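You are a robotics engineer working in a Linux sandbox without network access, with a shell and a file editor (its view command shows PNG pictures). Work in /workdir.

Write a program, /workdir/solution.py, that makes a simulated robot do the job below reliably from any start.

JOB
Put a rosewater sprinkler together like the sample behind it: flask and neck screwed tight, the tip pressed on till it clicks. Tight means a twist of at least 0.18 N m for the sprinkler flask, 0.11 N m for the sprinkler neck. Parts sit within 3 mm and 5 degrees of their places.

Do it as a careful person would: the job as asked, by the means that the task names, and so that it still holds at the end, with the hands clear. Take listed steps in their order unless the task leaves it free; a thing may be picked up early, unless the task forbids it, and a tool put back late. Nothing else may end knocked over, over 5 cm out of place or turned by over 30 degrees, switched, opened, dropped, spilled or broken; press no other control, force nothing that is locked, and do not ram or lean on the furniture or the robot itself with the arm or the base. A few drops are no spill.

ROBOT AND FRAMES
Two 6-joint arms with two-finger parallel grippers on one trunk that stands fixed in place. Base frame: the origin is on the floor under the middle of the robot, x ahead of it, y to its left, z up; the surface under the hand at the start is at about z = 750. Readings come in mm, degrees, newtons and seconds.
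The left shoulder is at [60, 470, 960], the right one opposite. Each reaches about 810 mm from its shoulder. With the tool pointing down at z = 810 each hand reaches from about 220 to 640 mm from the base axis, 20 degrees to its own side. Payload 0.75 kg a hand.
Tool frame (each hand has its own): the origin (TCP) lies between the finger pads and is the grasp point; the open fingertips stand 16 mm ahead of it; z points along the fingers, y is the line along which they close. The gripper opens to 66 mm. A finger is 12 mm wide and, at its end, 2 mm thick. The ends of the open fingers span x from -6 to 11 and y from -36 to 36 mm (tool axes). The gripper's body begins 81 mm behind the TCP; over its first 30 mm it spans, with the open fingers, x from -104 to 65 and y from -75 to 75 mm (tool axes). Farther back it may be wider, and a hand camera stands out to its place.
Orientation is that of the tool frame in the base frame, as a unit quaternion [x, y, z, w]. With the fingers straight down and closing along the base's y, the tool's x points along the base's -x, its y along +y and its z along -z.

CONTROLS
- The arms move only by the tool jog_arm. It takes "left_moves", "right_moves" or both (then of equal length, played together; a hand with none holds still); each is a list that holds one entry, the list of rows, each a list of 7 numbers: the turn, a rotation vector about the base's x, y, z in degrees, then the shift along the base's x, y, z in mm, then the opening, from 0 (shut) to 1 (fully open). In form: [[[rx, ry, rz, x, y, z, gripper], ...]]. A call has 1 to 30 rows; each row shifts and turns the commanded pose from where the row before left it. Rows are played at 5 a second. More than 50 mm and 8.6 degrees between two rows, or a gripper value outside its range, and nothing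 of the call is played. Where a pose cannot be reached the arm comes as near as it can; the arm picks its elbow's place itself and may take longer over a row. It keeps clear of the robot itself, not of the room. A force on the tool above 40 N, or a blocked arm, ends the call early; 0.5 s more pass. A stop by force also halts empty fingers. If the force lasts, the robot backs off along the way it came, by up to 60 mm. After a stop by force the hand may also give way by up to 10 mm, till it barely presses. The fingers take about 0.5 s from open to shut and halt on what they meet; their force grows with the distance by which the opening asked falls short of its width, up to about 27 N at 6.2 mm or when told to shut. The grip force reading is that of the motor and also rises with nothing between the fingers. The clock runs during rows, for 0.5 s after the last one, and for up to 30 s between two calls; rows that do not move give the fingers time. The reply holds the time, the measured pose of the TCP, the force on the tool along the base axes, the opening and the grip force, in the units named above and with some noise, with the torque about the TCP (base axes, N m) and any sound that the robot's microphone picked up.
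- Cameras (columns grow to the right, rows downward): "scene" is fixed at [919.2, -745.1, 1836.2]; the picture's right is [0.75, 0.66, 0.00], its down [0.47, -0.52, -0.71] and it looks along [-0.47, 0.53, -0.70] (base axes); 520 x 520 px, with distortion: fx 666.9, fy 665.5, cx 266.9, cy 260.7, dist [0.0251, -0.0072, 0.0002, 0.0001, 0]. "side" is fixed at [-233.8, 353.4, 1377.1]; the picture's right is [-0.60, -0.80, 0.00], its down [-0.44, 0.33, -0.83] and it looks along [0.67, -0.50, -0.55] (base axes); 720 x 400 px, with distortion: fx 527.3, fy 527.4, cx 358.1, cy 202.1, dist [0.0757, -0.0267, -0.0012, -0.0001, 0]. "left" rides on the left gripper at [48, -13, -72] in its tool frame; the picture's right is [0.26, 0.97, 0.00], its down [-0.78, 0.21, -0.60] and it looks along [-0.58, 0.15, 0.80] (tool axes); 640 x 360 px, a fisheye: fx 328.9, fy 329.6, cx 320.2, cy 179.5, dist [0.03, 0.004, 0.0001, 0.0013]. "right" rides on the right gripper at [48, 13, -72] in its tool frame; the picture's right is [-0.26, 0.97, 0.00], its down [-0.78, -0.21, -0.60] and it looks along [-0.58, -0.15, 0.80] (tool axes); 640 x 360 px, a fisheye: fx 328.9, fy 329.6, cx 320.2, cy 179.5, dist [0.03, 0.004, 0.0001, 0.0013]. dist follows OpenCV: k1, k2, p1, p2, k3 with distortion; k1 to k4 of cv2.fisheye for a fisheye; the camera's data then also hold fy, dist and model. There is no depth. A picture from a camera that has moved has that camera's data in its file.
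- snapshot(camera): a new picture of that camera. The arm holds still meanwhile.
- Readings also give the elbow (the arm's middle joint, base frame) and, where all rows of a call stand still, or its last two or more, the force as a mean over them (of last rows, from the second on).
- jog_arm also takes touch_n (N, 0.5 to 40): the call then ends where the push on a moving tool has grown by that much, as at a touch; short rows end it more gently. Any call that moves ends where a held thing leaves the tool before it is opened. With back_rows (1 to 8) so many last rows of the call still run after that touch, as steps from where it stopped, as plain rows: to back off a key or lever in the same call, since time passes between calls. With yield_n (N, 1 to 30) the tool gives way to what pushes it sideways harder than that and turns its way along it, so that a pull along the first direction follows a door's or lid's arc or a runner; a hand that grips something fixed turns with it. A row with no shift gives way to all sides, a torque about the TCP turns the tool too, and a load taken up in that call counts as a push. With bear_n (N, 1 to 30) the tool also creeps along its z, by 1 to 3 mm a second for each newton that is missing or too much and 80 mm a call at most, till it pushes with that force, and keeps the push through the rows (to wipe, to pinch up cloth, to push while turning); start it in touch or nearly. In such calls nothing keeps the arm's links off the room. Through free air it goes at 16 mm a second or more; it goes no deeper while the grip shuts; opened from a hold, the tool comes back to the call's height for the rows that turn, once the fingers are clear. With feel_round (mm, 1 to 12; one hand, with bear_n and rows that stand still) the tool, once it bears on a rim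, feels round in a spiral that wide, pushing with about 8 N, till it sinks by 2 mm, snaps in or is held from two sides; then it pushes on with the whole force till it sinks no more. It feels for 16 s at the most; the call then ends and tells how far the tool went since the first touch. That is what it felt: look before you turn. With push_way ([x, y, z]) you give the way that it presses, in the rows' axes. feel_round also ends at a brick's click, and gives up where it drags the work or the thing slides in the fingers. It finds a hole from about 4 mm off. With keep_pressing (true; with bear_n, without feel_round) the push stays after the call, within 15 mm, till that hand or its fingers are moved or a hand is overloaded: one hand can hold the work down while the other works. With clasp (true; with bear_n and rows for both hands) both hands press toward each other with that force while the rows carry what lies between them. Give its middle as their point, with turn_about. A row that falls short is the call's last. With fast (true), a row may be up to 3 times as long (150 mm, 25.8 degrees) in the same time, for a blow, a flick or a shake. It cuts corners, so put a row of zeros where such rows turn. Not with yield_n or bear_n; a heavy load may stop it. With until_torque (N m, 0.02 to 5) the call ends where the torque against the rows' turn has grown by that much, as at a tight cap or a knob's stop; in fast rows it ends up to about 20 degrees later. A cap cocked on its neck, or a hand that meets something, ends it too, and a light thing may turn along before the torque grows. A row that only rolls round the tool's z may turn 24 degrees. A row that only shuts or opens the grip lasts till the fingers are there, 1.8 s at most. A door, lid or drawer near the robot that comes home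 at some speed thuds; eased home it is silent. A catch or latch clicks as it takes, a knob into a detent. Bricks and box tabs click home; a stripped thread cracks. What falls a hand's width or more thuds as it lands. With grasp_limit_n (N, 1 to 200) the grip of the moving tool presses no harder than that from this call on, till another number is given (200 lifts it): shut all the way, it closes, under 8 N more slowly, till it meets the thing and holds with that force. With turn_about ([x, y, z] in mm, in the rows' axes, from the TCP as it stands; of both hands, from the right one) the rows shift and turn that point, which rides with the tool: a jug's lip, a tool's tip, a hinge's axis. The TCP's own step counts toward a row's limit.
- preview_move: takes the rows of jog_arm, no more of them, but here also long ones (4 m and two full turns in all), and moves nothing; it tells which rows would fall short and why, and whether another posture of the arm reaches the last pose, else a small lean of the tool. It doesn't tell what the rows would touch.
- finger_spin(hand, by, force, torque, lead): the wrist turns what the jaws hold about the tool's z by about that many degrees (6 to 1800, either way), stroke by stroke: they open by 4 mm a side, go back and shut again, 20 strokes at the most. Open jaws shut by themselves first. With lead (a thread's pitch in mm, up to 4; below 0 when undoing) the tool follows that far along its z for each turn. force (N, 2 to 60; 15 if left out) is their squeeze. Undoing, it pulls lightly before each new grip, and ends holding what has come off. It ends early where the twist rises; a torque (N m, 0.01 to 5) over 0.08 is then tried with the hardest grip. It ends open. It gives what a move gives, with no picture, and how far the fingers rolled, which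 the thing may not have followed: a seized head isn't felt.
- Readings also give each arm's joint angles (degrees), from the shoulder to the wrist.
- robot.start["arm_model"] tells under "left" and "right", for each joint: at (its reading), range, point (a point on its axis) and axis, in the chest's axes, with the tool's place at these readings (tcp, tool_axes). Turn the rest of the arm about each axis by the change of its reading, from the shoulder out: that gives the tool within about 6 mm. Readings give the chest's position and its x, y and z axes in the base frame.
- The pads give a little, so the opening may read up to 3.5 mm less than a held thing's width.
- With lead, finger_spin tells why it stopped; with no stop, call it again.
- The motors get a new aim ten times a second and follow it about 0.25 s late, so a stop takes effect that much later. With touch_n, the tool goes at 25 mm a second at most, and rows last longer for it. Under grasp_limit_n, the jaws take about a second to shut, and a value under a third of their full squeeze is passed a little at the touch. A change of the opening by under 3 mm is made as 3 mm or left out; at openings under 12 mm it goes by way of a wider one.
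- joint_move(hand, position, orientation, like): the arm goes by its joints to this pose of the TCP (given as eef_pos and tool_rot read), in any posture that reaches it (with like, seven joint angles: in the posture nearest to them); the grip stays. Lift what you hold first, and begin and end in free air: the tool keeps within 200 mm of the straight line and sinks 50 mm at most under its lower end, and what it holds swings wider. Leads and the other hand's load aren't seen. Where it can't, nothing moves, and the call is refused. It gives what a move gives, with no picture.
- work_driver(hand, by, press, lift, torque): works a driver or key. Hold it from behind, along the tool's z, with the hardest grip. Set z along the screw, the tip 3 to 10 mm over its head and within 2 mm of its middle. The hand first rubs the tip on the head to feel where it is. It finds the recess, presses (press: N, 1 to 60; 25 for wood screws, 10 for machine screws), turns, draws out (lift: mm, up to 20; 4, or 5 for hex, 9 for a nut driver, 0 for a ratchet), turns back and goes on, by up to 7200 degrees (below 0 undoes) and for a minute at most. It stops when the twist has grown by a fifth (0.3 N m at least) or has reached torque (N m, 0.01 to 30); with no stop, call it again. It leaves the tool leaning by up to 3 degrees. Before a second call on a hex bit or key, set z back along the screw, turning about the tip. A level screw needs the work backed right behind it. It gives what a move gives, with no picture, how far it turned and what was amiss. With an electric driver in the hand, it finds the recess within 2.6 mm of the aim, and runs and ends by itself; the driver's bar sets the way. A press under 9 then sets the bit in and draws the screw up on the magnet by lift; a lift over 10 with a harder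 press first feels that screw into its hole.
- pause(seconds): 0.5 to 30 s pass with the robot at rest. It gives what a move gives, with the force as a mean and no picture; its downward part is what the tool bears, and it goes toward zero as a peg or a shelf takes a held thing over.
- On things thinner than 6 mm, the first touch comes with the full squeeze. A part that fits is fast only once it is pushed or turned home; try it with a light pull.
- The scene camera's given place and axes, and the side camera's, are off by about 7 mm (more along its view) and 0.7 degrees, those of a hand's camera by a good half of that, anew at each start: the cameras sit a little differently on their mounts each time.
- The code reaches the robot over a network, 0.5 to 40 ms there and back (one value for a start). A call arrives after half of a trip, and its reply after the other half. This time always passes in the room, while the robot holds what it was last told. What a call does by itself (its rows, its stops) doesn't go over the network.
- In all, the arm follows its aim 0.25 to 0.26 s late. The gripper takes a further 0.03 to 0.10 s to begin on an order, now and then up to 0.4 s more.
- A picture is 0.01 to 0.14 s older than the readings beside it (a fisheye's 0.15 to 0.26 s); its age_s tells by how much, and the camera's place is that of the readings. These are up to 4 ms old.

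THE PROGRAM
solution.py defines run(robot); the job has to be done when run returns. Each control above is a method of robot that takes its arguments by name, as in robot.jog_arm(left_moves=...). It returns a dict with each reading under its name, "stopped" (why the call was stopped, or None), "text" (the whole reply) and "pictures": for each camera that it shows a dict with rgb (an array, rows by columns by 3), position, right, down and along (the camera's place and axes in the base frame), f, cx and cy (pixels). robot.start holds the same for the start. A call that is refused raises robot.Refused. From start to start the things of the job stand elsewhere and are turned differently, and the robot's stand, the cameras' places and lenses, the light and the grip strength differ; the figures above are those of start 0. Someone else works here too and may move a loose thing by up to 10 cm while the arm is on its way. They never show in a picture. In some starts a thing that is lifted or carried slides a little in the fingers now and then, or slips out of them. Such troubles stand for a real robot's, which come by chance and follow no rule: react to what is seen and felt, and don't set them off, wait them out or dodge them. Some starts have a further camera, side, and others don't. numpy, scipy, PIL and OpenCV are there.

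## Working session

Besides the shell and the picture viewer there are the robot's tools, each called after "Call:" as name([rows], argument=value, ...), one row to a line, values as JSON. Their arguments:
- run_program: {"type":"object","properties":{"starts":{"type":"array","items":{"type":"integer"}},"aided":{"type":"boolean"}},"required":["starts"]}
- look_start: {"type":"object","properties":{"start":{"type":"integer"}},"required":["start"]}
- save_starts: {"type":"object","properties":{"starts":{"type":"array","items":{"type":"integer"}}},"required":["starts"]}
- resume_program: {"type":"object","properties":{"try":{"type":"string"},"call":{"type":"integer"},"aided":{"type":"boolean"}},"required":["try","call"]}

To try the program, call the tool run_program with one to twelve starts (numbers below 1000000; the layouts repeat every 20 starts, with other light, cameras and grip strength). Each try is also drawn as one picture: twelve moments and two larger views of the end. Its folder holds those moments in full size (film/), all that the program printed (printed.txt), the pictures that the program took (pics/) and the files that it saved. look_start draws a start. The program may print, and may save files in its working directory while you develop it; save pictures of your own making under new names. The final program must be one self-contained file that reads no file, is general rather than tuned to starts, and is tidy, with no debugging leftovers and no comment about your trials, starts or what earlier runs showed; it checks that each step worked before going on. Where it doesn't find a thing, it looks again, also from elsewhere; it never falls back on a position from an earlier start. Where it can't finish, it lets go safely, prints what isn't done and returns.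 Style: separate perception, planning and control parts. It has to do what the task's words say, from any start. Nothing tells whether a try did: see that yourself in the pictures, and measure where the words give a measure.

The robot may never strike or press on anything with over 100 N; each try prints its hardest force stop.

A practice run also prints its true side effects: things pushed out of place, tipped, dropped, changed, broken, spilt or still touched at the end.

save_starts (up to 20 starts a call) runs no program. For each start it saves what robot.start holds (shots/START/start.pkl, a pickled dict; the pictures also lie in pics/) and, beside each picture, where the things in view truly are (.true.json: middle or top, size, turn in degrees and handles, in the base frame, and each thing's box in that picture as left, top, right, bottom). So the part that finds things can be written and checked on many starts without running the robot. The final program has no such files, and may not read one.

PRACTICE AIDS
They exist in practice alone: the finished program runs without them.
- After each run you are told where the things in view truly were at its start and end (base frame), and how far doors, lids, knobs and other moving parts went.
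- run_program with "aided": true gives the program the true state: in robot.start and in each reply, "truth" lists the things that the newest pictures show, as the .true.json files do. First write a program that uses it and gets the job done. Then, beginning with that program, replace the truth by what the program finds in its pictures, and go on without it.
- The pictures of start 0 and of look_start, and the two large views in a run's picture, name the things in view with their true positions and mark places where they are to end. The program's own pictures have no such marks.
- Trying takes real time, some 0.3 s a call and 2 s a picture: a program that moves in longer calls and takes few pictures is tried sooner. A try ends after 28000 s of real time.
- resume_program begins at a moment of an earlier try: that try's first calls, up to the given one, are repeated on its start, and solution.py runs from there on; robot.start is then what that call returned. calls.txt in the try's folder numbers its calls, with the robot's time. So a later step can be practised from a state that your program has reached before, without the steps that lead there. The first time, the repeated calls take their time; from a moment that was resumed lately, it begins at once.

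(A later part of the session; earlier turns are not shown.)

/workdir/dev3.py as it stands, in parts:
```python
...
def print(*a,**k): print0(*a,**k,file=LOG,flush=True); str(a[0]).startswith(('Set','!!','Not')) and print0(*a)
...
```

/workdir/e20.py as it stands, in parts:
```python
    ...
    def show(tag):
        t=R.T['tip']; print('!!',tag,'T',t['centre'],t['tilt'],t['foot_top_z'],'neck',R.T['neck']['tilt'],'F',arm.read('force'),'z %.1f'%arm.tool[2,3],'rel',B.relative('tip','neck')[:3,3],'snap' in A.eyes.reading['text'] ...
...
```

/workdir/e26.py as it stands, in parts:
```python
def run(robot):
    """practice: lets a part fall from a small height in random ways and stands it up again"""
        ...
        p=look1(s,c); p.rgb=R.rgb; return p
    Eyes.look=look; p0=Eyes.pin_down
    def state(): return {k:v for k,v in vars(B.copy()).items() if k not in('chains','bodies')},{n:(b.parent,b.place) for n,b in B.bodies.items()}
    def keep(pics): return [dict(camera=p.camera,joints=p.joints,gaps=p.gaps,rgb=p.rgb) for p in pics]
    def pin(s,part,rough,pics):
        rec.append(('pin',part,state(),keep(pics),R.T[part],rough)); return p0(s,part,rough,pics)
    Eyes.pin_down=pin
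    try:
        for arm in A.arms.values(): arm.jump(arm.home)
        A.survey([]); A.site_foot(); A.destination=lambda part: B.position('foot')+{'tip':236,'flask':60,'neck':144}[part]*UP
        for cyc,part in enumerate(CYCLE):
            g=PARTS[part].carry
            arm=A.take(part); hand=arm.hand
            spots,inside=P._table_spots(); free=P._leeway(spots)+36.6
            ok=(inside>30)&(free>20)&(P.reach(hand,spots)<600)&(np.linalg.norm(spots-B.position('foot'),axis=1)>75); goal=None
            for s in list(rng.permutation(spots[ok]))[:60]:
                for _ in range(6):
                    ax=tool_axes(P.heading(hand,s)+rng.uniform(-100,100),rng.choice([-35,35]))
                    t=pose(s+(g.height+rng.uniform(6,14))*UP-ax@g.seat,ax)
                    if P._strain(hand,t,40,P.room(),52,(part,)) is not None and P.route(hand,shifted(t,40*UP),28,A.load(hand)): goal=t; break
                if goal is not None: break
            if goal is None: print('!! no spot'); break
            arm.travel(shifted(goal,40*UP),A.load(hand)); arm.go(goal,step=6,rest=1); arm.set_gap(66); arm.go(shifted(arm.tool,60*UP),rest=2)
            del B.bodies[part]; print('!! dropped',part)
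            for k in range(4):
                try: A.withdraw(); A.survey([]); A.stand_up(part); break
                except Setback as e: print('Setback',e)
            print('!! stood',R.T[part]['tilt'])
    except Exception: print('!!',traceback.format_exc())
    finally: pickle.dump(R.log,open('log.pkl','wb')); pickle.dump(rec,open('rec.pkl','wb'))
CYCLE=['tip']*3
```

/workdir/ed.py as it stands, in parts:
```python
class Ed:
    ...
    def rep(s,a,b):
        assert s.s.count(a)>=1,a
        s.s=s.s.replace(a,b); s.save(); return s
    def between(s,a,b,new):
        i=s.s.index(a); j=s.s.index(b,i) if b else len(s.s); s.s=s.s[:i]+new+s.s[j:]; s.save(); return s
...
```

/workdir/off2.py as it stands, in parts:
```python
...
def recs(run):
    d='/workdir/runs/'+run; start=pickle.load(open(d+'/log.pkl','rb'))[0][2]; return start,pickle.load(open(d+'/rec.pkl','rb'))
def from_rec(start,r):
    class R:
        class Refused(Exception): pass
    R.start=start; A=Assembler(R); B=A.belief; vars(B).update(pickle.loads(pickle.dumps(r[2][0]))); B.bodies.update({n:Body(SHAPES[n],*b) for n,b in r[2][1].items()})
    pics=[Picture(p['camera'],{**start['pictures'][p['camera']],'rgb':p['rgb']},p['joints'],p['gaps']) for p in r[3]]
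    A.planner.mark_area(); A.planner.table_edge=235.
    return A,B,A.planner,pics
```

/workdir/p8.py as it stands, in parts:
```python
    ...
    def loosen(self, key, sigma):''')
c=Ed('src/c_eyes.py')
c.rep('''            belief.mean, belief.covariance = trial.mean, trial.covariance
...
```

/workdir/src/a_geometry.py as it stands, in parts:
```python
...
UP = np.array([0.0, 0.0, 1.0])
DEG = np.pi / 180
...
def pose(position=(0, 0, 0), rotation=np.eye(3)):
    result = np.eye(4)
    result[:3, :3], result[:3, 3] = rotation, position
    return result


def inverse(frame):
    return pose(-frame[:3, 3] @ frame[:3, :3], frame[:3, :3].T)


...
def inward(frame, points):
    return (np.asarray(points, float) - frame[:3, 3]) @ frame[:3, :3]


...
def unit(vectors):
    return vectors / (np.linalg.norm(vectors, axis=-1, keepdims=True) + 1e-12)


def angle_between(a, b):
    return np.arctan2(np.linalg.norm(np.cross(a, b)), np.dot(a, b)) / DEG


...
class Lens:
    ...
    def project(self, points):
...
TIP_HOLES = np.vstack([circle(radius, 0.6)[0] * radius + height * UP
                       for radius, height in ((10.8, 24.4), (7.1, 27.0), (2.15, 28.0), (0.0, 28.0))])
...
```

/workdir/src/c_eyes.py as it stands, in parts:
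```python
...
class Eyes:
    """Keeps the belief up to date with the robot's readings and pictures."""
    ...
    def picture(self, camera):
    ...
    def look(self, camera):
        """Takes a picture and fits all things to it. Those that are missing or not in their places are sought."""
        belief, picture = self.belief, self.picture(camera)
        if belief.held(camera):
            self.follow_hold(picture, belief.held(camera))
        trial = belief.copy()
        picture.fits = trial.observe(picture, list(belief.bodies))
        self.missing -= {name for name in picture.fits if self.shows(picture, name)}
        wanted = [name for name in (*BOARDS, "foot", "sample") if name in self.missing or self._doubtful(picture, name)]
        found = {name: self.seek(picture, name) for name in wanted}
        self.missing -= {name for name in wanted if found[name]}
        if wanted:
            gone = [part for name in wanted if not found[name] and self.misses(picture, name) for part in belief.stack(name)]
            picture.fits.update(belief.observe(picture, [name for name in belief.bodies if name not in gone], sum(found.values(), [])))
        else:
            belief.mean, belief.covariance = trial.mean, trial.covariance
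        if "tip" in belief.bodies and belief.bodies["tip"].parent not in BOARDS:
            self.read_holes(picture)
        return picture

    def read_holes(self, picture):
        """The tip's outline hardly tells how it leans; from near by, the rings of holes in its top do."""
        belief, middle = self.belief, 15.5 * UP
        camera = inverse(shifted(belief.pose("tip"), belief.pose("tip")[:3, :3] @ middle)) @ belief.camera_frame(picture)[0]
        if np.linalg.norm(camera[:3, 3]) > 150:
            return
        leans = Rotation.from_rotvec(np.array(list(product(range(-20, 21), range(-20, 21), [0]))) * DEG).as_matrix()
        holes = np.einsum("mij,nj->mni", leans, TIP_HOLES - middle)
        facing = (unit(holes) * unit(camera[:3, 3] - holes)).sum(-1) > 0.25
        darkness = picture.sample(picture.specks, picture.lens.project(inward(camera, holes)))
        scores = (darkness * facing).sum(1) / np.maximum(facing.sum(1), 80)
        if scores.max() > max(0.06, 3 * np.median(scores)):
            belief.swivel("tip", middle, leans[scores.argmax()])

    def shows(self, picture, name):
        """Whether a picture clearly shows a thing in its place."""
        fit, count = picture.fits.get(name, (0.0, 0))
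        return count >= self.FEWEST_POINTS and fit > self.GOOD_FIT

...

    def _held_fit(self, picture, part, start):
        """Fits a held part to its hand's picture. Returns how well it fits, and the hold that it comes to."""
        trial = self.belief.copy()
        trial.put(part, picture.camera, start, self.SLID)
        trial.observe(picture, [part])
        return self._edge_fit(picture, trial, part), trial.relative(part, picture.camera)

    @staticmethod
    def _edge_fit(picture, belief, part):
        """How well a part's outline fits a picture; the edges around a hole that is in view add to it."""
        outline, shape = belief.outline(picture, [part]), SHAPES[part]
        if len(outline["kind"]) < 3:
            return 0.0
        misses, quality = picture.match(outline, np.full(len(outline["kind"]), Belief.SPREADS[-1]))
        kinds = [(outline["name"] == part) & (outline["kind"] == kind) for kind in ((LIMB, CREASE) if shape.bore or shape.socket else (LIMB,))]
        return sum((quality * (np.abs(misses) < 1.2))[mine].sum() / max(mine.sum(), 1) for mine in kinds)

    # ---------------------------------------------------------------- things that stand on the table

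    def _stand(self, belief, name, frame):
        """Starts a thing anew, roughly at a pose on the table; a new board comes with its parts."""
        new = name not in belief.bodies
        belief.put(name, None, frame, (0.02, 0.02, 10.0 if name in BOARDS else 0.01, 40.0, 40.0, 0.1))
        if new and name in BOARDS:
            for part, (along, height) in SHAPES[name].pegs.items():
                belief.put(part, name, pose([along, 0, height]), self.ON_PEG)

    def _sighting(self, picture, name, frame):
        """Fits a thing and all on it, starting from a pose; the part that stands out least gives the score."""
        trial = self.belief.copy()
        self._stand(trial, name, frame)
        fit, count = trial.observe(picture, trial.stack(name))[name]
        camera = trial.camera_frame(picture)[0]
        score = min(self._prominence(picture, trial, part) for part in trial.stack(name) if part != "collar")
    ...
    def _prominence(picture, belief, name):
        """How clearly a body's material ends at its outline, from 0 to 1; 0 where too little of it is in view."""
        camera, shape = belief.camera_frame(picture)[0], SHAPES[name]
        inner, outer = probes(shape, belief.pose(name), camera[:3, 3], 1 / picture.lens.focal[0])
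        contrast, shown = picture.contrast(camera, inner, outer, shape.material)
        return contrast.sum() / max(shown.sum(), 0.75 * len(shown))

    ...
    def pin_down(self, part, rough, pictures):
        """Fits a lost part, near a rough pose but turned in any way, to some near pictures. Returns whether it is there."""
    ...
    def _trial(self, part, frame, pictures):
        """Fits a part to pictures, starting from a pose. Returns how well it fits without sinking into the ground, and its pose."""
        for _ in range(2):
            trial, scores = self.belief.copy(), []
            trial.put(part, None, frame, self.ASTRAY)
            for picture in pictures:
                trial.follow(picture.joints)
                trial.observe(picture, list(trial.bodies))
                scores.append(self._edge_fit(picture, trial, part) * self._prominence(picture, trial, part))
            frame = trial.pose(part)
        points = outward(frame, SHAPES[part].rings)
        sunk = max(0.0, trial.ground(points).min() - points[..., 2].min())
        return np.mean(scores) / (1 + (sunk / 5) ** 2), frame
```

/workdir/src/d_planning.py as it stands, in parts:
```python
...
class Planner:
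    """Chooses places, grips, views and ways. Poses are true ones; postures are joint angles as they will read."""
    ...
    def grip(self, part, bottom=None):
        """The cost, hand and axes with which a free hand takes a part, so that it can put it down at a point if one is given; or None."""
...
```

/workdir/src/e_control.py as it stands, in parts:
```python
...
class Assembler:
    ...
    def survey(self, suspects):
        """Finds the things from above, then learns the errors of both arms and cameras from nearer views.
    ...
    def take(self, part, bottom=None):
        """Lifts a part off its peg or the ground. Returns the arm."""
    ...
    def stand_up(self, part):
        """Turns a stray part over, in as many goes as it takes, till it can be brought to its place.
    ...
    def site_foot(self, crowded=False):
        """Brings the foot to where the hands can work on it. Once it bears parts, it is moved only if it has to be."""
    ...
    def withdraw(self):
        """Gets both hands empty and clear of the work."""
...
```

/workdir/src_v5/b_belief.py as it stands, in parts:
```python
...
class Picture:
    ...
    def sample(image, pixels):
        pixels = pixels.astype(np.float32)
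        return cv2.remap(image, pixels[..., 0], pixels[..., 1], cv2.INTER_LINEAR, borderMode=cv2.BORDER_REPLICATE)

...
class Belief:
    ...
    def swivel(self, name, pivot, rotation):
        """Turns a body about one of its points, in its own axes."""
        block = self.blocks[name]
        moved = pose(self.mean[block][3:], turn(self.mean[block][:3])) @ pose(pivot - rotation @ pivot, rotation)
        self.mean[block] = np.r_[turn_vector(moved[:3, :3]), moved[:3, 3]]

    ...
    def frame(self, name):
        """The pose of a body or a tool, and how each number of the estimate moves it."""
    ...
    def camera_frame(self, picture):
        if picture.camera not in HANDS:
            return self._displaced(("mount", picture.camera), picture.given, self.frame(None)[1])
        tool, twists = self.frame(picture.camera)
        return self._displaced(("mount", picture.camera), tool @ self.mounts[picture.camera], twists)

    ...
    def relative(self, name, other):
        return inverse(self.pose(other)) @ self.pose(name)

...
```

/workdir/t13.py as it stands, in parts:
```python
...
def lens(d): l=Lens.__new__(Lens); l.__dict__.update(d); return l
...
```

View /workdir/v/a.png

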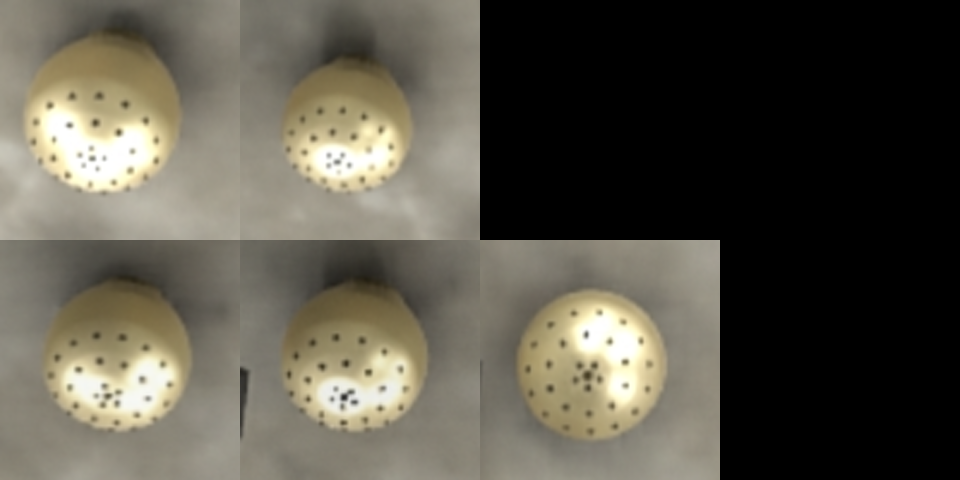

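```bash
cd /workdir && export OMP_NUM_THREADS=1 && python - <<'E'
from ed import Ed
e=Ed('src/c_eyes.py')
e.rep("            self.read_holes(picture)\n","            self.read_holes(picture, belief, 150)\n")
e.between('    def read_holes(self','    def shows(self','''    @staticmethod
    def read_holes(picture, belief, farthest):
        """The tip's outline hardly tells how it leans; from near by, the rings of holes in its top do. Returns whether they show."""
        middle = 15.5 * UP
        camera = inverse(belief.pose("tip") @ pose(middle)) @ belief.camera_frame(picture)[0]
        if np.linalg.norm(camera[:3, 3]) > farthest:
            return False
        leans = Rotation.from_rotvec(np.array(list(product(range(-20, 21), range(-20, 21), [0]))) * DEG).as_matrix()
        holes = np.einsum("mij,nj->mni", leans, TIP_HOLES - middle)
        facing = (unit(holes) * unit(camera[:3, 3] - holes)).sum(-1) > 0.25
        darkness = picture.sample(picture.specks, picture.lens.project(inward(camera, holes)))
        scores = (darkness * facing).sum(1) / np.maximum(facing.sum(1), 80)
        clear = scores.max() > max(0.06, 3 * np.median(scores))
        DBG.append('%d:%.3f/%.3f'%(np.linalg.norm(camera[:3, 3]),scores.max(),np.median(scores)))
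        if clear:
            belief.swivel("tip", middle, leans[scores.argmax()])
        return clear

''')
e.rep('''                scores.append(self._edge_fit(picture, trial, part) * self._prominence(picture, trial, part))
''','''                holes = part == "tip" and self.read_holes(picture, trial, 220)
                scores.append((self._edge_fit(picture, trial, part) + 0.5 * holes) * self._prominence(picture, trial, part))
''')
E
cat > t43.py <<'E'
from off2 import *
import off2,sys,time
off2.DBG=DBG=[]
t0=Eyes._trial
def tr(s,part,frame,pics):
    sc,f=t0(s,part,frame,pics); out.append((sc,'%3.0f>%3.0f %.3f'%(angle_between(frame[:3,2],UP),angle_between(f[:3,2],UP),sc)+(' '+' '.join(DBG[len(DBG)//2:]) if V else ''))); DBG.clear(); return sc,f
Eyes._trial=tr; V=sys.argv[1]=='v'
for a in sys.argv[2:]:
    run,*ks=a.split(':'); st,rec=recs(run)
    for k,r in enumerate(rec):
        if (ks and str(k) not in ks) or r[0]=='glimpse': continue
        A,B,P,pics=from_rec(st,r); out=[]; t=time.time()
        ok=A.eyes.pin_down(r[1],r[5],pics[r[6]:] if r[0]=='near' else pics)
        print(run[:3],run[9:],k,r[1],'T%3d'%r[4]['tilt'],'%3.0f'%angle_between(B.pose(r[1])[:3,2],UP) if ok else '---','%.0fs'%(time.time()-t),('\n    ' if V else ' | ').join(x for _,x in [(0,'')]*V+sorted(out)[::-1][:10 if V else 6]),flush=True)
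E
python t43.py v 058_start7:1:3 057_start7:3:4 057_start11:2
```

```text
058 7 1 tip T  0   0 14s 
     22>  2 0.599 144:0.103/0.021 173:0.090/0.024
     22>  3 0.596 144:0.102/0.021 173:0.090/0.024
     22>  3 0.592 144:0.102/0.021 174:0.090/0.024
     67> 63 0.291 145:0.032/0.014 174:0.034/0.015
    157>154 0.256 143:0.000/0.000 172:0.000/0.000
     45> 39 0.213 145:0.036/0.017 174:0.037/0.022
    135>134 0.211 143:0.000/0.000 172:0.005/0.000
     45> 37 0.209 145:0.037/0.018 174:0.037/0.019
    135>139 0.163 146:0.003/0.000 174:0.000/0.000
     67> 62 0.117 144:0.045/0.013 173:0.046/0.018
058 7 3 tip T  0   0 19s 
     22>  1 0.761 153:0.107/0.026 153:0.119/0.029 150:0.093/0.023
     22>  1 0.754 153:0.107/0.026 153:0.120/0.029 150:0.094/0.023
     22>  1 0.730 153:0.106/0.026 153:0.120/0.029 150:0.093/0.023
     45> 35 0.277 153:0.039/0.020 154:0.041/0.022 150:0.046/0.027
     67> 61 0.261 152:0.039/0.017 153:0.034/0.017 149:0.049/0.021
    157>159 0.253 151:0.000/0.000 152:0.000/0.000 149:0.000/0.000
     67> 62 0.252 153:0.034/0.016 154:0.044/0.018 150:0.047/0.023
     90> 81 0.157 149:0.033/0.010 151:0.032/0.010 148:0.041/0.010
     90>100 0.108 156:0.030/0.014 156:0.046/0.011 152:0.048/0.011
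    135>141 0.091 160:0.024/0.006 160:0.014/0.005 154:0.001/0.000
057 7 3 tip T 66  66 20s 
     67> 66 0.426 177:0.008/0.002 165:0.038/0.013
     90> 74 0.362 177:0.005/0.001 164:0.037/0.011
     45> 49 0.205 178:0.008/0.003 165:0.021/0.009
     22> 31 0.161 177:0.010/0.004 165:0.022/0.009
    157>154 0.160 179:0.000/0.000 164:0.005/0.000
    112>111 0.143 177:0.007/0.002 164:0.012/0.003
     22> 17 0.137 178:0.008/0.003 166:0.016/0.006
     45> 35 0.112 178:0.007/0.003 165:0.009/0.004
     90>103 0.110 178:0.014/0.006 165:0.023/0.006
     67> 63 0.107 174:0.007/0.005 161:0.016/0.008
057 7 4 tip T158 158 25s 
    157>158 0.615 177:0.002/0.000 152:0.000/0.000 197:0.000/0.000 165:0.000/0.000
    157>158 0.613 177:0.002/0.000 152:0.000/0.000 197:0.000/0.000 165:0.000/0.000
    112>123 0.209 177:0.002/0.000 153:0.000/0.000 197:0.000/0.000 165:0.000/0.000
    135>136 0.146 179:0.004/0.001 154:0.001/0.000 198:0.001/0.000 167:0.001/0.000
     22> 19 0.144 179:0.038/0.021 154:0.037/0.015 199:0.061/0.035 167:0.026/0.010
     45> 42 0.137 180:0.039/0.023 154:0.021/0.013 198:0.062/0.035 167:0.021/0.009
     45> 39 0.137 179:0.057/0.024 154:0.035/0.016 199:0.060/0.028 167:0.026/0.012
     22> 19 0.133 179:0.038/0.022 154:0.035/0.015 198:0.061/0.035 167:0.019/0.011
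     67> 44 0.129 179:0.031/0.011 154:0.030/0.012 198:0.062/0.029 167:0.019/0.010
     22> 15 0.121 178:0.062/0.027 154:0.040/0.020 199:0.060/0.031 167:0.026/0.012
057 11 2 tip T 76  77 11s 
     90> 77 0.185 174:0.005/0.001
     67> 64 0.102 176:0.006/0.003
    112>110 0.082 174:0.005/0.002
     22> 21 0.056 175:0.010/0.004
     45> 41 0.055 176:0.007/0.004
    112>111 0.054 175:0.004/0.001
     90> 87 0.051 174:0.011/0.005
     67> 67 0.043 171:0.013/0.008
    112>118 0.041 177:0.009/0.001
     45> 38 0.028 176:0.012/0.005
```

```bash
cd /workdir && python - <<'E'
from ed import Ed
Ed('src/c_eyes.py').rep("        DBG.append('%d:%.3f/%.3f'%(np.linalg.norm(camera[:3, 3]),scores.max(),np.median(scores)))\n","")
e=Ed('e26.py')
e.rep("A.survey([]); A.site_foot(); A.destination","retry(lambda: A.site_foot()); A.destination")
e.rep("    try:\n        for arm in","""    def retry(f):
        for k in range(4):
            try: A.withdraw(); A.survey([]); return f()
            except Setback as e: print('Setback',e)
    try:
        for arm in""")
e.between("            for k in range(4):\n                try: A.withdraw(); A.survey([]); A.stand_up","            print('!! stood'","            retry(lambda: A.stand_up(part))\n")
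e.rep("            arm=A.take(part); hand=arm.hand\n","""            P.TILTS=(36,-36,28,-28,20,-20,0) ; keepT=Planner.TILTS
            for tl in P.TILTS:
                P.TILTS=(tl,)
                if P.grip(part): break
            else: del P.TILTS
            arm=A.take(part); hand=arm.hand; vars(P).pop('TILTS',0); hold=B.relative(part,hand); sg=-np.sign(-hold[0,2]) or 1
""")
e.rep("rng.choice([-35,35])","sg*35")
e.rep("CYCLE=['tip']*3","CYCLE=['tip','tip','flask','tip','neck']")
E
./mkdev.sh e26.py
```

```text
(no output)
```

Call:
run_program(starts=[8,9,14], aided=true)

```text
start 8: the program ran to its end; ended at 635 s after 267 calls; force stops 0; side effects: water jug is still touched; picture: runs/059_start8/film.png
truly, at the start (base frame, mm): sprinkler foot middle [569.0, 9.0, 783.0], turned 86.0 degrees; copper bead middle [518.0, -178.0, 777.0], turned 128.0 degrees; green petal collar middle [447.0, 102.0, 775.0], turned 95.0 degrees; sprinkler flask middle [440.0, 192.0, 808.0], turned 95.0 degrees; sprinkler neck middle [555.0, -225.0, 811.0], turned 128.0 degrees; pierced sprinkler tip middle [480.0, -131.0, 776.0], turned 128.0 degrees; small peg board middle [443.0, 147.0, 764.0], turned -85.0 degrees; long peg board middle [518.0, -178.0, 764.0], turned -52.0 degrees; water jug middle [500.0, -450.0, 855.0], turned -70.0 degrees; sample sign middle [676.0, 41.0, 769.0], turned -82.0 degrees; sample sprinkler middle [736.0, 165.0, 879.0], turned 76.0 degrees
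truly, at the end (base frame, mm): sprinkler foot middle [413.0, -67.0, 783.0], turned 71.0 degrees; copper bead middle [517.0, -178.0, 777.0], turned 129.0 degrees; green petal collar middle [447.0, 102.0, 775.0], turned 95.0 degrees; sprinkler flask middle [440.0, 192.0, 808.0], turned 95.0 degrees; sprinkler neck middle [555.0, -225.0, 811.0], turned 129.0 degrees; pierced sprinkler tip middle [414.0, -246.0, 763.0], turned -113.0 degrees; long peg board middle [517.0, -178.0, 764.0], turned -51.0 degrees; water jug middle [500.0, -451.0, 855.0], turned -70.0 degrees; sample sign middle [676.0, 41.0, 769.0], turned -82.0 degrees; small peg board middle [443.0, 147.0, 764.0], turned -85.0 degrees
!! dropped tip
!! examine tip ([388.0, -204.0, 763.0], 68, None) T [388.0, -205.0, 763.0] 66 2pics #123
!! examine tip ([416.0, -238.0, 763.0], 69, None) T [416.0, -239.0, 763.0] 66 2pics #150
!! examine tip ([404.0, -243.0, 763.0], 69, None) T [404.0, -245.0, 763.0] 66 2pics #176
!! examine tip ([419.0, -240.0, 763.0], 79, None) T [419.0, -242.0, 763.0] 76 2pics #205
!! examine tip ([407.0, -235.0, 763.0], 68, None) T [407.0, -238.0, 763.0] 66 2pics #234
!! examine tip ([413.0, -243.0, 763.0], 79, None) T [414.0, -246.0, 763.0] 76 2pics #262
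!! stood 76
!! Traceback (most recent call last):
  File "solution.py", line 2270, in run
    arm=A.take(part); hand=arm.hand; vars(P).pop('TILTS',0); hold=B.relative(part,hand); sg=-np.sign(-hold[0,2]) or 1
  File "solution.py", line 2234, in g
    def g(s,*a,**k): print('==',nm,*[getattr(x,'hand',x) for x in a],'#%d'%(len(R.log)-1)); return f(s,*a,**k)
                                                                                                   ~^^^^^^^^^^
  File "solution.py", line 1843, in take
    arm = self.grasp(part, bottom)
  File "solution.py", line 1837, in grasp
    self.close_in(arm, part, PARTS[part].carry, axes)
    ~~~~~~~~~~~~~^^^^^^^^^^^^^^^^^^^^^^^^^^^^^^^^^^^^
  File "solution.py", line 1823, in close_in
    arm.go(backed_off(self.planner.grasp(grip, part, axes), rise), rest=2)
    ~~~~~~^^^^^^^^^^^^^^^^^^^^^^^^^^^^^^^^^^^^^^^^^^^^^^^^^^^^^^^^^^^^^^^^
  File "solution.py", line 1641, in go
    self._follow(self.planner.line(self.hand, self.joints, goal, step), **manner)
    ~~~~~~~~~~~~^^^^^^^^^^^^^^^^^^^^^^^^^^^^^^^^^^^^^^^^^^^^^^^^^^^^^^^^^^^^^^^^^
  File "solution.py", line 1634, in _follow
    raise Setback(f"the {self.hand} arm was stopped: {stopped}")
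<run_path>.Setback: the right arm was stopped: stopped in row 5 (right hand): the arm was blocked (forearm on something outside); the commanded pose is now the measured one

start 9: the program ran to its end; ended at 1796 s after 593 calls; force stops 0; side effects: none; picture: runs/059_start9/film.png
truly, at the start (base frame, mm): sprinkler foot middle [402.0, 141.0, 783.0], turned 70.0 degrees; copper bead middle [401.0, -61.0, 777.0], turned 81.0 degrees; green petal collar middle [391.0, 270.0, 775.0], turned 92.0 degrees; sprinkler flask middle [389.0, 360.0, 808.0], turned 92.0 degrees; sprinkler neck middle [391.0, -120.0, 811.0], turned 81.0 degrees; pierced sprinkler tip middle [410.0, -1.0, 776.0], turned 81.0 degrees; long peg board middle [401.0, -61.0, 764.0], turned -99.0 degrees; water jug middle [350.0, -300.0, 855.0], turned -70.0 degrees; sample sprinkler middle [573.0, 327.0, 879.0], turned 113.0 degrees; small peg board middle [390.0, 315.0, 764.0], turned -88.0 degrees; sample sign middle [526.0, 193.0, 769.0], turned -104.0 degrees; red and green broom middle [715.0, 29.0, 774.0], turned 16.0 degrees; white paper wrapper middle [671.0, 322.0, 751.0], its own corners [[675.0, 297.0, 750.0], [694.0, 333.0, 750.0], [667.0, 347.0, 750.0], [649.0, 312.0, 750.0]], 100% lying open; black oil bottle middle [563.0, 616.0, 772.0], turned 58.0 degrees; lid middle [521.0, 643.0, 772.0], turned 58.0 degrees
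truly, at the end (base frame, mm): sprinkler foot middle [357.0, 99.0, 783.0], turned 46.0 degrees; copper bead middle [400.0, -61.0, 777.0], turned 81.0 degrees; green petal collar middle [391.0, 270.0, 775.0], turned 91.0 degrees; sprinkler flask middle [325.0, 350.0, 778.0], turned 124.0 degrees; sprinkler neck middle [344.0, 247.0, 769.0], turned 88.0 degrees; pierced sprinkler tip middle [283.0, 207.0, 764.0], turned 158.0 degrees; small peg board middle [390.0, 315.0, 764.0], turned -89.0 degrees; sample sign middle [526.0, 193.0, 769.0], turned -104.0 degrees; water jug middle [350.0, -300.0, 855.0], turned -70.0 degrees; long peg board middle [400.0, -61.0, 764.0], turned -99.0 degrees; sample sprinkler middle [573.0, 327.0, 879.0], turned 113.0 degrees; white paper wrapper middle [671.0, 322.0, 751.0], its own corners [[675.0, 297.0, 750.0], [694.0, 333.0, 750.0], [667.0, 347.0, 750.0], [649.0, 312.0, 750.0]], 100% lying open; red and green broom middle [715.0, 29.0, 774.0], turned 16.0 degrees
Setback the left arm was stopped: stopped in row 14 (left hand): the held thing left the tool; the commanded pose is now the measured one
!! dropped tip
!! examine tip ([249.0, 294.0, 763.0], 69, None) T [245.0, 295.0, 763.0] 66 4pics #152
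Setback the left hand finds no way
!! examine tip ([280.0, 300.0, 764.0], 0, None) T [275.0, 301.0, 764.0] 0 4pics #222
!! stood 0
!! dropped tip
!! examine tip ([278.0, 266.0, 763.0], 61, None) T [274.0, 267.0, 763.0] 66 4pics #287
!! examine tip ([281.0, 299.0, 764.0], 0, None) T [276.0, 300.0, 764.0] 0 4pics #323
!! stood 0
!! dropped flask
!! examine flask ([329.0, 349.0, 778.0], 92, None) T [325.0, 350.0, 778.0] 93 4pics #386
!! examine tip ([280.0, 300.0, 764.0], 0, None) T [276.0, 300.0, 764.0] 0 4pics #396
!! stood 93
!! dropped tip
!! examine flask ([328.0, 349.0, 778.0], 92, None) T [325.0, 350.0, 778.0] 93 4pics #463
!! examine tip ([300.0, 221.0, 763.0], 67, None) T [296.0, 222.0, 763.0] 66 4pics #472
!! examine tip ([287.0, 206.0, 764.0], 0, None) T [283.0, 207.0, 764.0] 0 4pics #507
!! stood 0
!! dropped neck
!! examine flask ([328.0, 349.0, 778.0], 92, None) T [325.0, 350.0, 778.0] 93 4pics #572
!! examine neck ([348.0, 246.0, 768.0], 81, None) T [344.0, 247.0, 769.0] 81 4pics #583
!! examine tip ([287.0, 206.0, 764.0], 0, None) T [283.0, 207.0, 764.0] 0 4pics #593
!! stood 81

start 14: the program ran to its end; ended at 2560 s after 779 calls; force stops 0; side effects: none; picture: runs/059_start14/film.png
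truly, at the start (base frame, mm): sprinkler foot middle [513.0, -65.0, 783.0], turned 109.0 degrees; copper bead middle [427.0, -237.0, 777.0], turned 97.0 degrees; green petal collar middle [430.0, 56.0, 775.0], turned 72.0 degrees; sprinkler flask middle [458.0, 142.0, 808.0], turned 72.0 degrees; sprinkler neck middle [434.0, -297.0, 811.0], turned 97.0 degrees; pierced sprinkler tip middle [420.0, -178.0, 776.0], turned 97.0 degrees; small peg board middle [444.0, 99.0, 764.0], turned -108.0 degrees; long peg board middle [427.0, -237.0, 764.0], turned -83.0 degrees; sample sign middle [599.0, 83.0, 769.0], turned -93.0 degrees; water jug middle [450.0, -500.0, 855.0], turned -70.0 degrees; sample sprinkler middle [680.0, 20.0, 879.0], turned 61.0 degrees
truly, at the end (base frame, mm): sprinkler foot middle [343.0, -23.0, 783.0], turned 164.0 degrees; copper bead middle [427.0, -239.0, 777.0], turned 97.0 degrees; green petal collar middle [430.0, 57.0, 775.0], turned 73.0 degrees; sprinkler flask middle [352.0, 195.0, 776.0], turned -127.0 degrees; sprinkler neck middle [466.0, -139.0, 760.0], turned -129.0 degrees; pierced sprinkler tip middle [493.0, -104.0, 764.0], turned 19.0 degrees; long peg board middle [427.0, -239.0, 764.0], turned -83.0 degrees; small peg board middle [443.0, 100.0, 764.0], turned -107.0 degrees; sample sign middle [599.0, 83.0, 769.0], turned -93.0 degrees; sample sprinkler middle [680.0, 20.0, 879.0], turned 61.0 degrees; water jug middle [450.0, -500.0, 855.0], turned -70.0 degrees; white paper wrapper middle [771.0, 122.0, 751.0], its own corners [[775.0, 98.0, 750.0], [794.0, 133.0, 750.0], [767.0, 147.0, 750.0], [749.0, 112.0, 750.0]], 100% lying open; red and green broom middle [815.0, -171.0, 774.0], turned 16.0 degrees
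!! dropped tip
!! examine tip ([470.0, -73.0, 763.0], 66, None) T [468.0, -75.0, 763.0] 66 3pics #123
!! examine tip ([483.0, -102.0, 764.0], 0, None) T [482.0, -104.0, 764.0] 0 3pics #158
!! stood 0
!! dropped tip
!! examine tip ([465.0, -117.0, 763.0], 68, None) T [464.0, -119.0, 763.0] 66 4pics #227
!! examine tip ([492.0, -103.0, 764.0], 0, None) T [491.0, -105.0, 764.0] 0 3pics #261
!! stood 0
!! dropped flask
!! examine flask ([338.0, 78.0, 775.0], 112, None) T [337.0, 75.0, 776.0] 108 4pics #329
!! examine tip ([492.0, -103.0, 764.0], 0, None) T [491.0, -105.0, 764.0] 0 3pics #338
!! examine flask ([353.0, 198.0, 776.0], 108, None) T [352.0, 195.0, 776.0] 108 4pics #378
!! stood 108
!! dropped tip
!! examine flask ([353.0, 198.0, 776.0], 108, None) T [352.0, 195.0, 776.0] 108 4pics #447
!! examine tip ([360.0, -136.0, 763.0], 70, None) T [358.0, -138.0, 763.0] 72 4pics #458
!! examine tip ([488.0, -101.0, 764.0], 0, None) T [486.0, -103.0, 764.0] 0 3pics #491
!! stood 0
!! dropped neck
!! examine flask ([354.0, 198.0, 776.0], 108, None) T [352.0, 195.0, 776.0] 108 4pics #555
!! examine neck ([467.0, -137.0, 760.0], 92, None) T [466.0, -139.0, 760.0] 93 4pics #567
!! examine tip ([494.0, -102.0, 764.0], 0, None) T [493.0, -104.0, 764.0] 0 3pics #573
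Setback no grip for the neck is in reach
!! examine flask ([354.0, 198.0, 776.0], 108, None) T [352.0, 195.0, 776.0] 108 4pics #637
!! examine neck ([468.0, -137.0, 760.0], 92, None) T [466.0, -139.0, 760.0] 93 4pics #649
!! examine tip ([495.0, -102.0, 764.0], 0, None) T [493.0, -104.0, 764.0] 0 3pics #655
Setback no grip for the neck is in reach
!! examine flask ([354.0, 198.0, 776.0], 108, None) T [352.0, 195.0, 776.0] 108 4pics #699
!! examine neck ([468.0, -137.0, 760.0], 92, None) T [466.0, -139.0, 760.0] 93 4pics #711
!! examine tip ([495.0, -102.0, 764.0], 0, None) T [493.0, -104.0, 764.0] 0 3pics #717
Setback no grip for the neck is in reach
!! examine flask ([354.0, 198.0, 776.0], 108, None) T [352.0, 195.0, 776.0] 108 4pics #761
!! examine neck ([468.0, -138.0, 760.0], 92, None) T [466.0, -139.0, 760.0] 93 4pics #773
!! examine tip ([495.0, -103.0, 764.0], 0, None) T [493.0, -104.0, 764.0] 0 3pics #779
Setback no grip for the neck is in reach
!! stood 93
```

```bash
cd /workdir && grep -v "^  look.*[0-9] *$" runs/059_start8/dev.txt | sed -n '/dropped tip/,$p' | cut -c1-230 | head -60; grep -B12 "finds no way" runs/059_start9/dev.txt | cut -c1-200
```

```text
!! dropped tip
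== withdraw #84
== survey [] #90
!! examine tip ([388.0, -204.0, 763.0], 68, None) T [388.0, -205.0, 763.0] 66 2pics #123
== stand_up tip #123
== take tip #123
  look 34 #133 r long:0.50 tip:0.35  hold [-13.6   -0.06  14.86] [54.85  0.51]
  look 35 #136 r long:0.50 tip:0.29  hold [-13.63  -0.09  15.24] [54.67  0.28]
== set_down right tip #136
  look 36 #138 r long:0.47 neck:0.46 bead:0.66 tip:0.23  hold [-13.79  -2.26  15.42] [54.03  8.38]
     tip #140 rel [ 92.12 118.82  -6.38] tilt 36.0 z 776.2 roll 63.0 lag 0.1 F [-2.1, -0.8, 9.4] Tz -0.11 gap 25.8 SET DOWN T y-169 t36 z743 fy71
   MOVED #142 tip [410.0, -235.0, 766.0] [416.0, -239.0, 763.0] 11.0 66 hand [ 1. 15. 15.]
!! examine tip ([416.0, -238.0, 763.0], 69, None) T [416.0, -239.0, 763.0] 66 2pics #150
== take tip #150
  look 42 #160 r long:0.39 neck:0.36 bead:0.47 tip:0.36  hold [-15.16   0.4    9.67] [57.25 -1.07]
  look 43 #163 r long:0.51 neck:0.46 bead:0.59 tip:0.33  hold [-15.35  -0.05   9.83] [57.28  0.06]
== set_down right tip #163
  look 44 #165 r long:0.46 neck:0.46 bead:0.65 tip:0.37  hold [-15.37   0.1   10.2 ] [57.24 -0.51]
     tip #167 rel [ 94.14 121.78  -5.24] tilt 50.0 z 774.1 roll 54.9 lag 0.0 F [-2.3, 0.0, 8.6] Tz -0.12 gap 26.1 SET DOWN T y-167 t49 z741 fy71
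   MOVED #169 tip [409.0, -236.0, 765.0] [404.0, -245.0, 763.0] 19.0 66 hand [ 2. 14. 14.]
!! examine tip ([404.0, -243.0, 763.0], 69, None) T [404.0, -245.0, 763.0] 66 2pics #176
== take tip #176
  look 50 #188 r tip:0.28  hold [-15.33  -0.18  15.76] [54.73  0.6 ]
  look 51 #191 r long:0.54 bead:0.63 tip:0.29  hold [-15.41  -0.    15.73] [54.87 -0.09]
== set_down right tip #191
  look 52 #193 r long:0.47 neck:0.47 bead:0.66 tip:0.32  hold [-15.21  -0.05  16.15] [54.52 -0.1 ]
     tip #195 rel [ 90.54 120.28  -7.38] tilt 31.8 z 776.7 roll 53.0 lag 0.2 F [-1.2, -0.3, 7.9] Tz -0.14 gap 26.2 SET DOWN T y-117 t32 z745 fy71
   MOVED #197 tip [410.0, -236.0, 766.0] [419.0, -242.0, 763.0] -13.0 76 hand [ 1. 16. 17.]
!! examine tip ([419.0, -240.0, 763.0], 79, None) T [419.0, -242.0, 763.0] 76 2pics #205
== take tip #205
  look 58 #218 r long:0.43 neck:0.31 bead:0.46 tip:0.33  hold [-14.5    0.24   5.36] [55.61 -0.69]
  look 59 #221 r long:0.44 neck:0.46 bead:0.60 tip:0.34  hold [-14.43   0.     5.34] [55.74  0.29]
== set_down right tip #221
  look 60 #223 r long:0.44 neck:0.44 bead:0.63 tip:0.34  hold [-14.44   0.17   5.47] [55.82 -0.33]
     tip #225 rel [ 96.25 120.36  -4.05] tilt 66.1 z 770.9 roll 54.6 lag 0.4 F [-1.4, 0.4, 7.5] Tz -0.15 gap 25.9 SET DOWN T y-130 t65 z742 fy71
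   MOVED #227 tip [410.0, -235.0, 763.0] [407.0, -238.0, 763.0] 1.0 66 hand [ 2. 14. 13.]
!! examine tip ([407.0, -235.0, 763.0], 68, None) T [407.0, -238.0, 763.0] 66 2pics #234
== take tip #234
  look 66 #245 r tip:0.27  hold [-14.66  -0.71  14.86] [54.91  2.52]
  look 67 #248 r long:0.59 bead:0.43 tip:0.33  hold [-14.69  -0.8   14.96] [54.85  2.89]
== set_down right tip #248
  look 68 #250 r long:0.48 neck:0.46 bead:0.66 tip:0.30  hold [-14.82  -0.91  15.05] [55.01  3.05]
     tip #252 rel [ 91.24 120.23  -6.71] tilt 36.1 z 776.2 roll 57.5 lag 0.3 F [-2.1, -0.4, 7.8] Tz -0.07 gap 25.9 SET DOWN T y-89 t35 z743 fy71
   MOVED #254 tip [410.0, -237.0, 766.0] [414.0, -246.0, 763.0] -24.0 76 hand [ 2. 16. 16.]
!! examine tip ([413.0, -243.0, 763.0], 79, None) T [414.0, -246.0, 763.0] 76 2pics #262
!! stood 76
== take tip #262
   !#265 the right forearm leant on something, up to 17 N
   !#267 the right forearm leant on something, up to 40 N | hardest press of base, trunk or arm so far: 35 N | stopped in row 5 (right hand): the arm was blocked (forearm on something outside); the commanded pose is now the measur
!! Traceback (most recent call last):
  File "solution.py", line 2270, in run
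    arm=A.take(part); hand=arm.hand; vars(P).pop('TILTS',0); hold=B.relative(part,hand); sg=-np.sign(-hold[0,2]) or 1
  File "solution.py", line 2234, in g
    def g(s,*a,**k): print('==',nm,*[getattr(x,'hand',x) for x in a],'#%d'%(len(R.log)-1)); return f(s,*a,**k)
                                                                                                   ~^^^^^^^^^^
  File "solution.py", line 1843, in take
    arm = self.grasp(part, bottom)
  File "solution.py", line 1837, in grasp
    self.close_in(arm, part, PARTS[part].carry, axes)
    ~~~~~~~~~~~~~^^^^^^^^^^^^^^^^^^^^^^^^^^^^^^^^^^^^
  look 40 #150 l smal:0.40 coll:0.20 flas:0.34 tip:0.18 fing:0.33 
  look 41 #152 l smal:0.37 coll:0.22 flas:0.16 tip:0.15 fing:0.58 
!! examine tip ([249.0, 294.0, 763.0], 69, None) T [245.0, 295.0, 763.0] 66 4pics #152
== stand_up tip #152
== take tip #152
  look 42 #155 l smal:0.28 coll:0.29 tip:0.35 fing:0.30 
  look 43 #157 l tip:0.35 fing:0.31 
  look 44 #159 l tip:0.33 fing:0.33 
  look 45 #165 l smal:0.16 tip:0.32  hold [17.18  0.4  19.08] [-49.68  -1.33]
  look 46 #168 l smal:0.31 coll:0.23 tip:0.31  hold [17.08  0.41 19.09] [-49.51  -1.44]
== set_down left tip #168
  look 47 #171 l flas:0.25 tip:0.32  hold [17.13  0.6  19.02] [-49.31  -2.2 ]
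Setback the left hand finds no way
```

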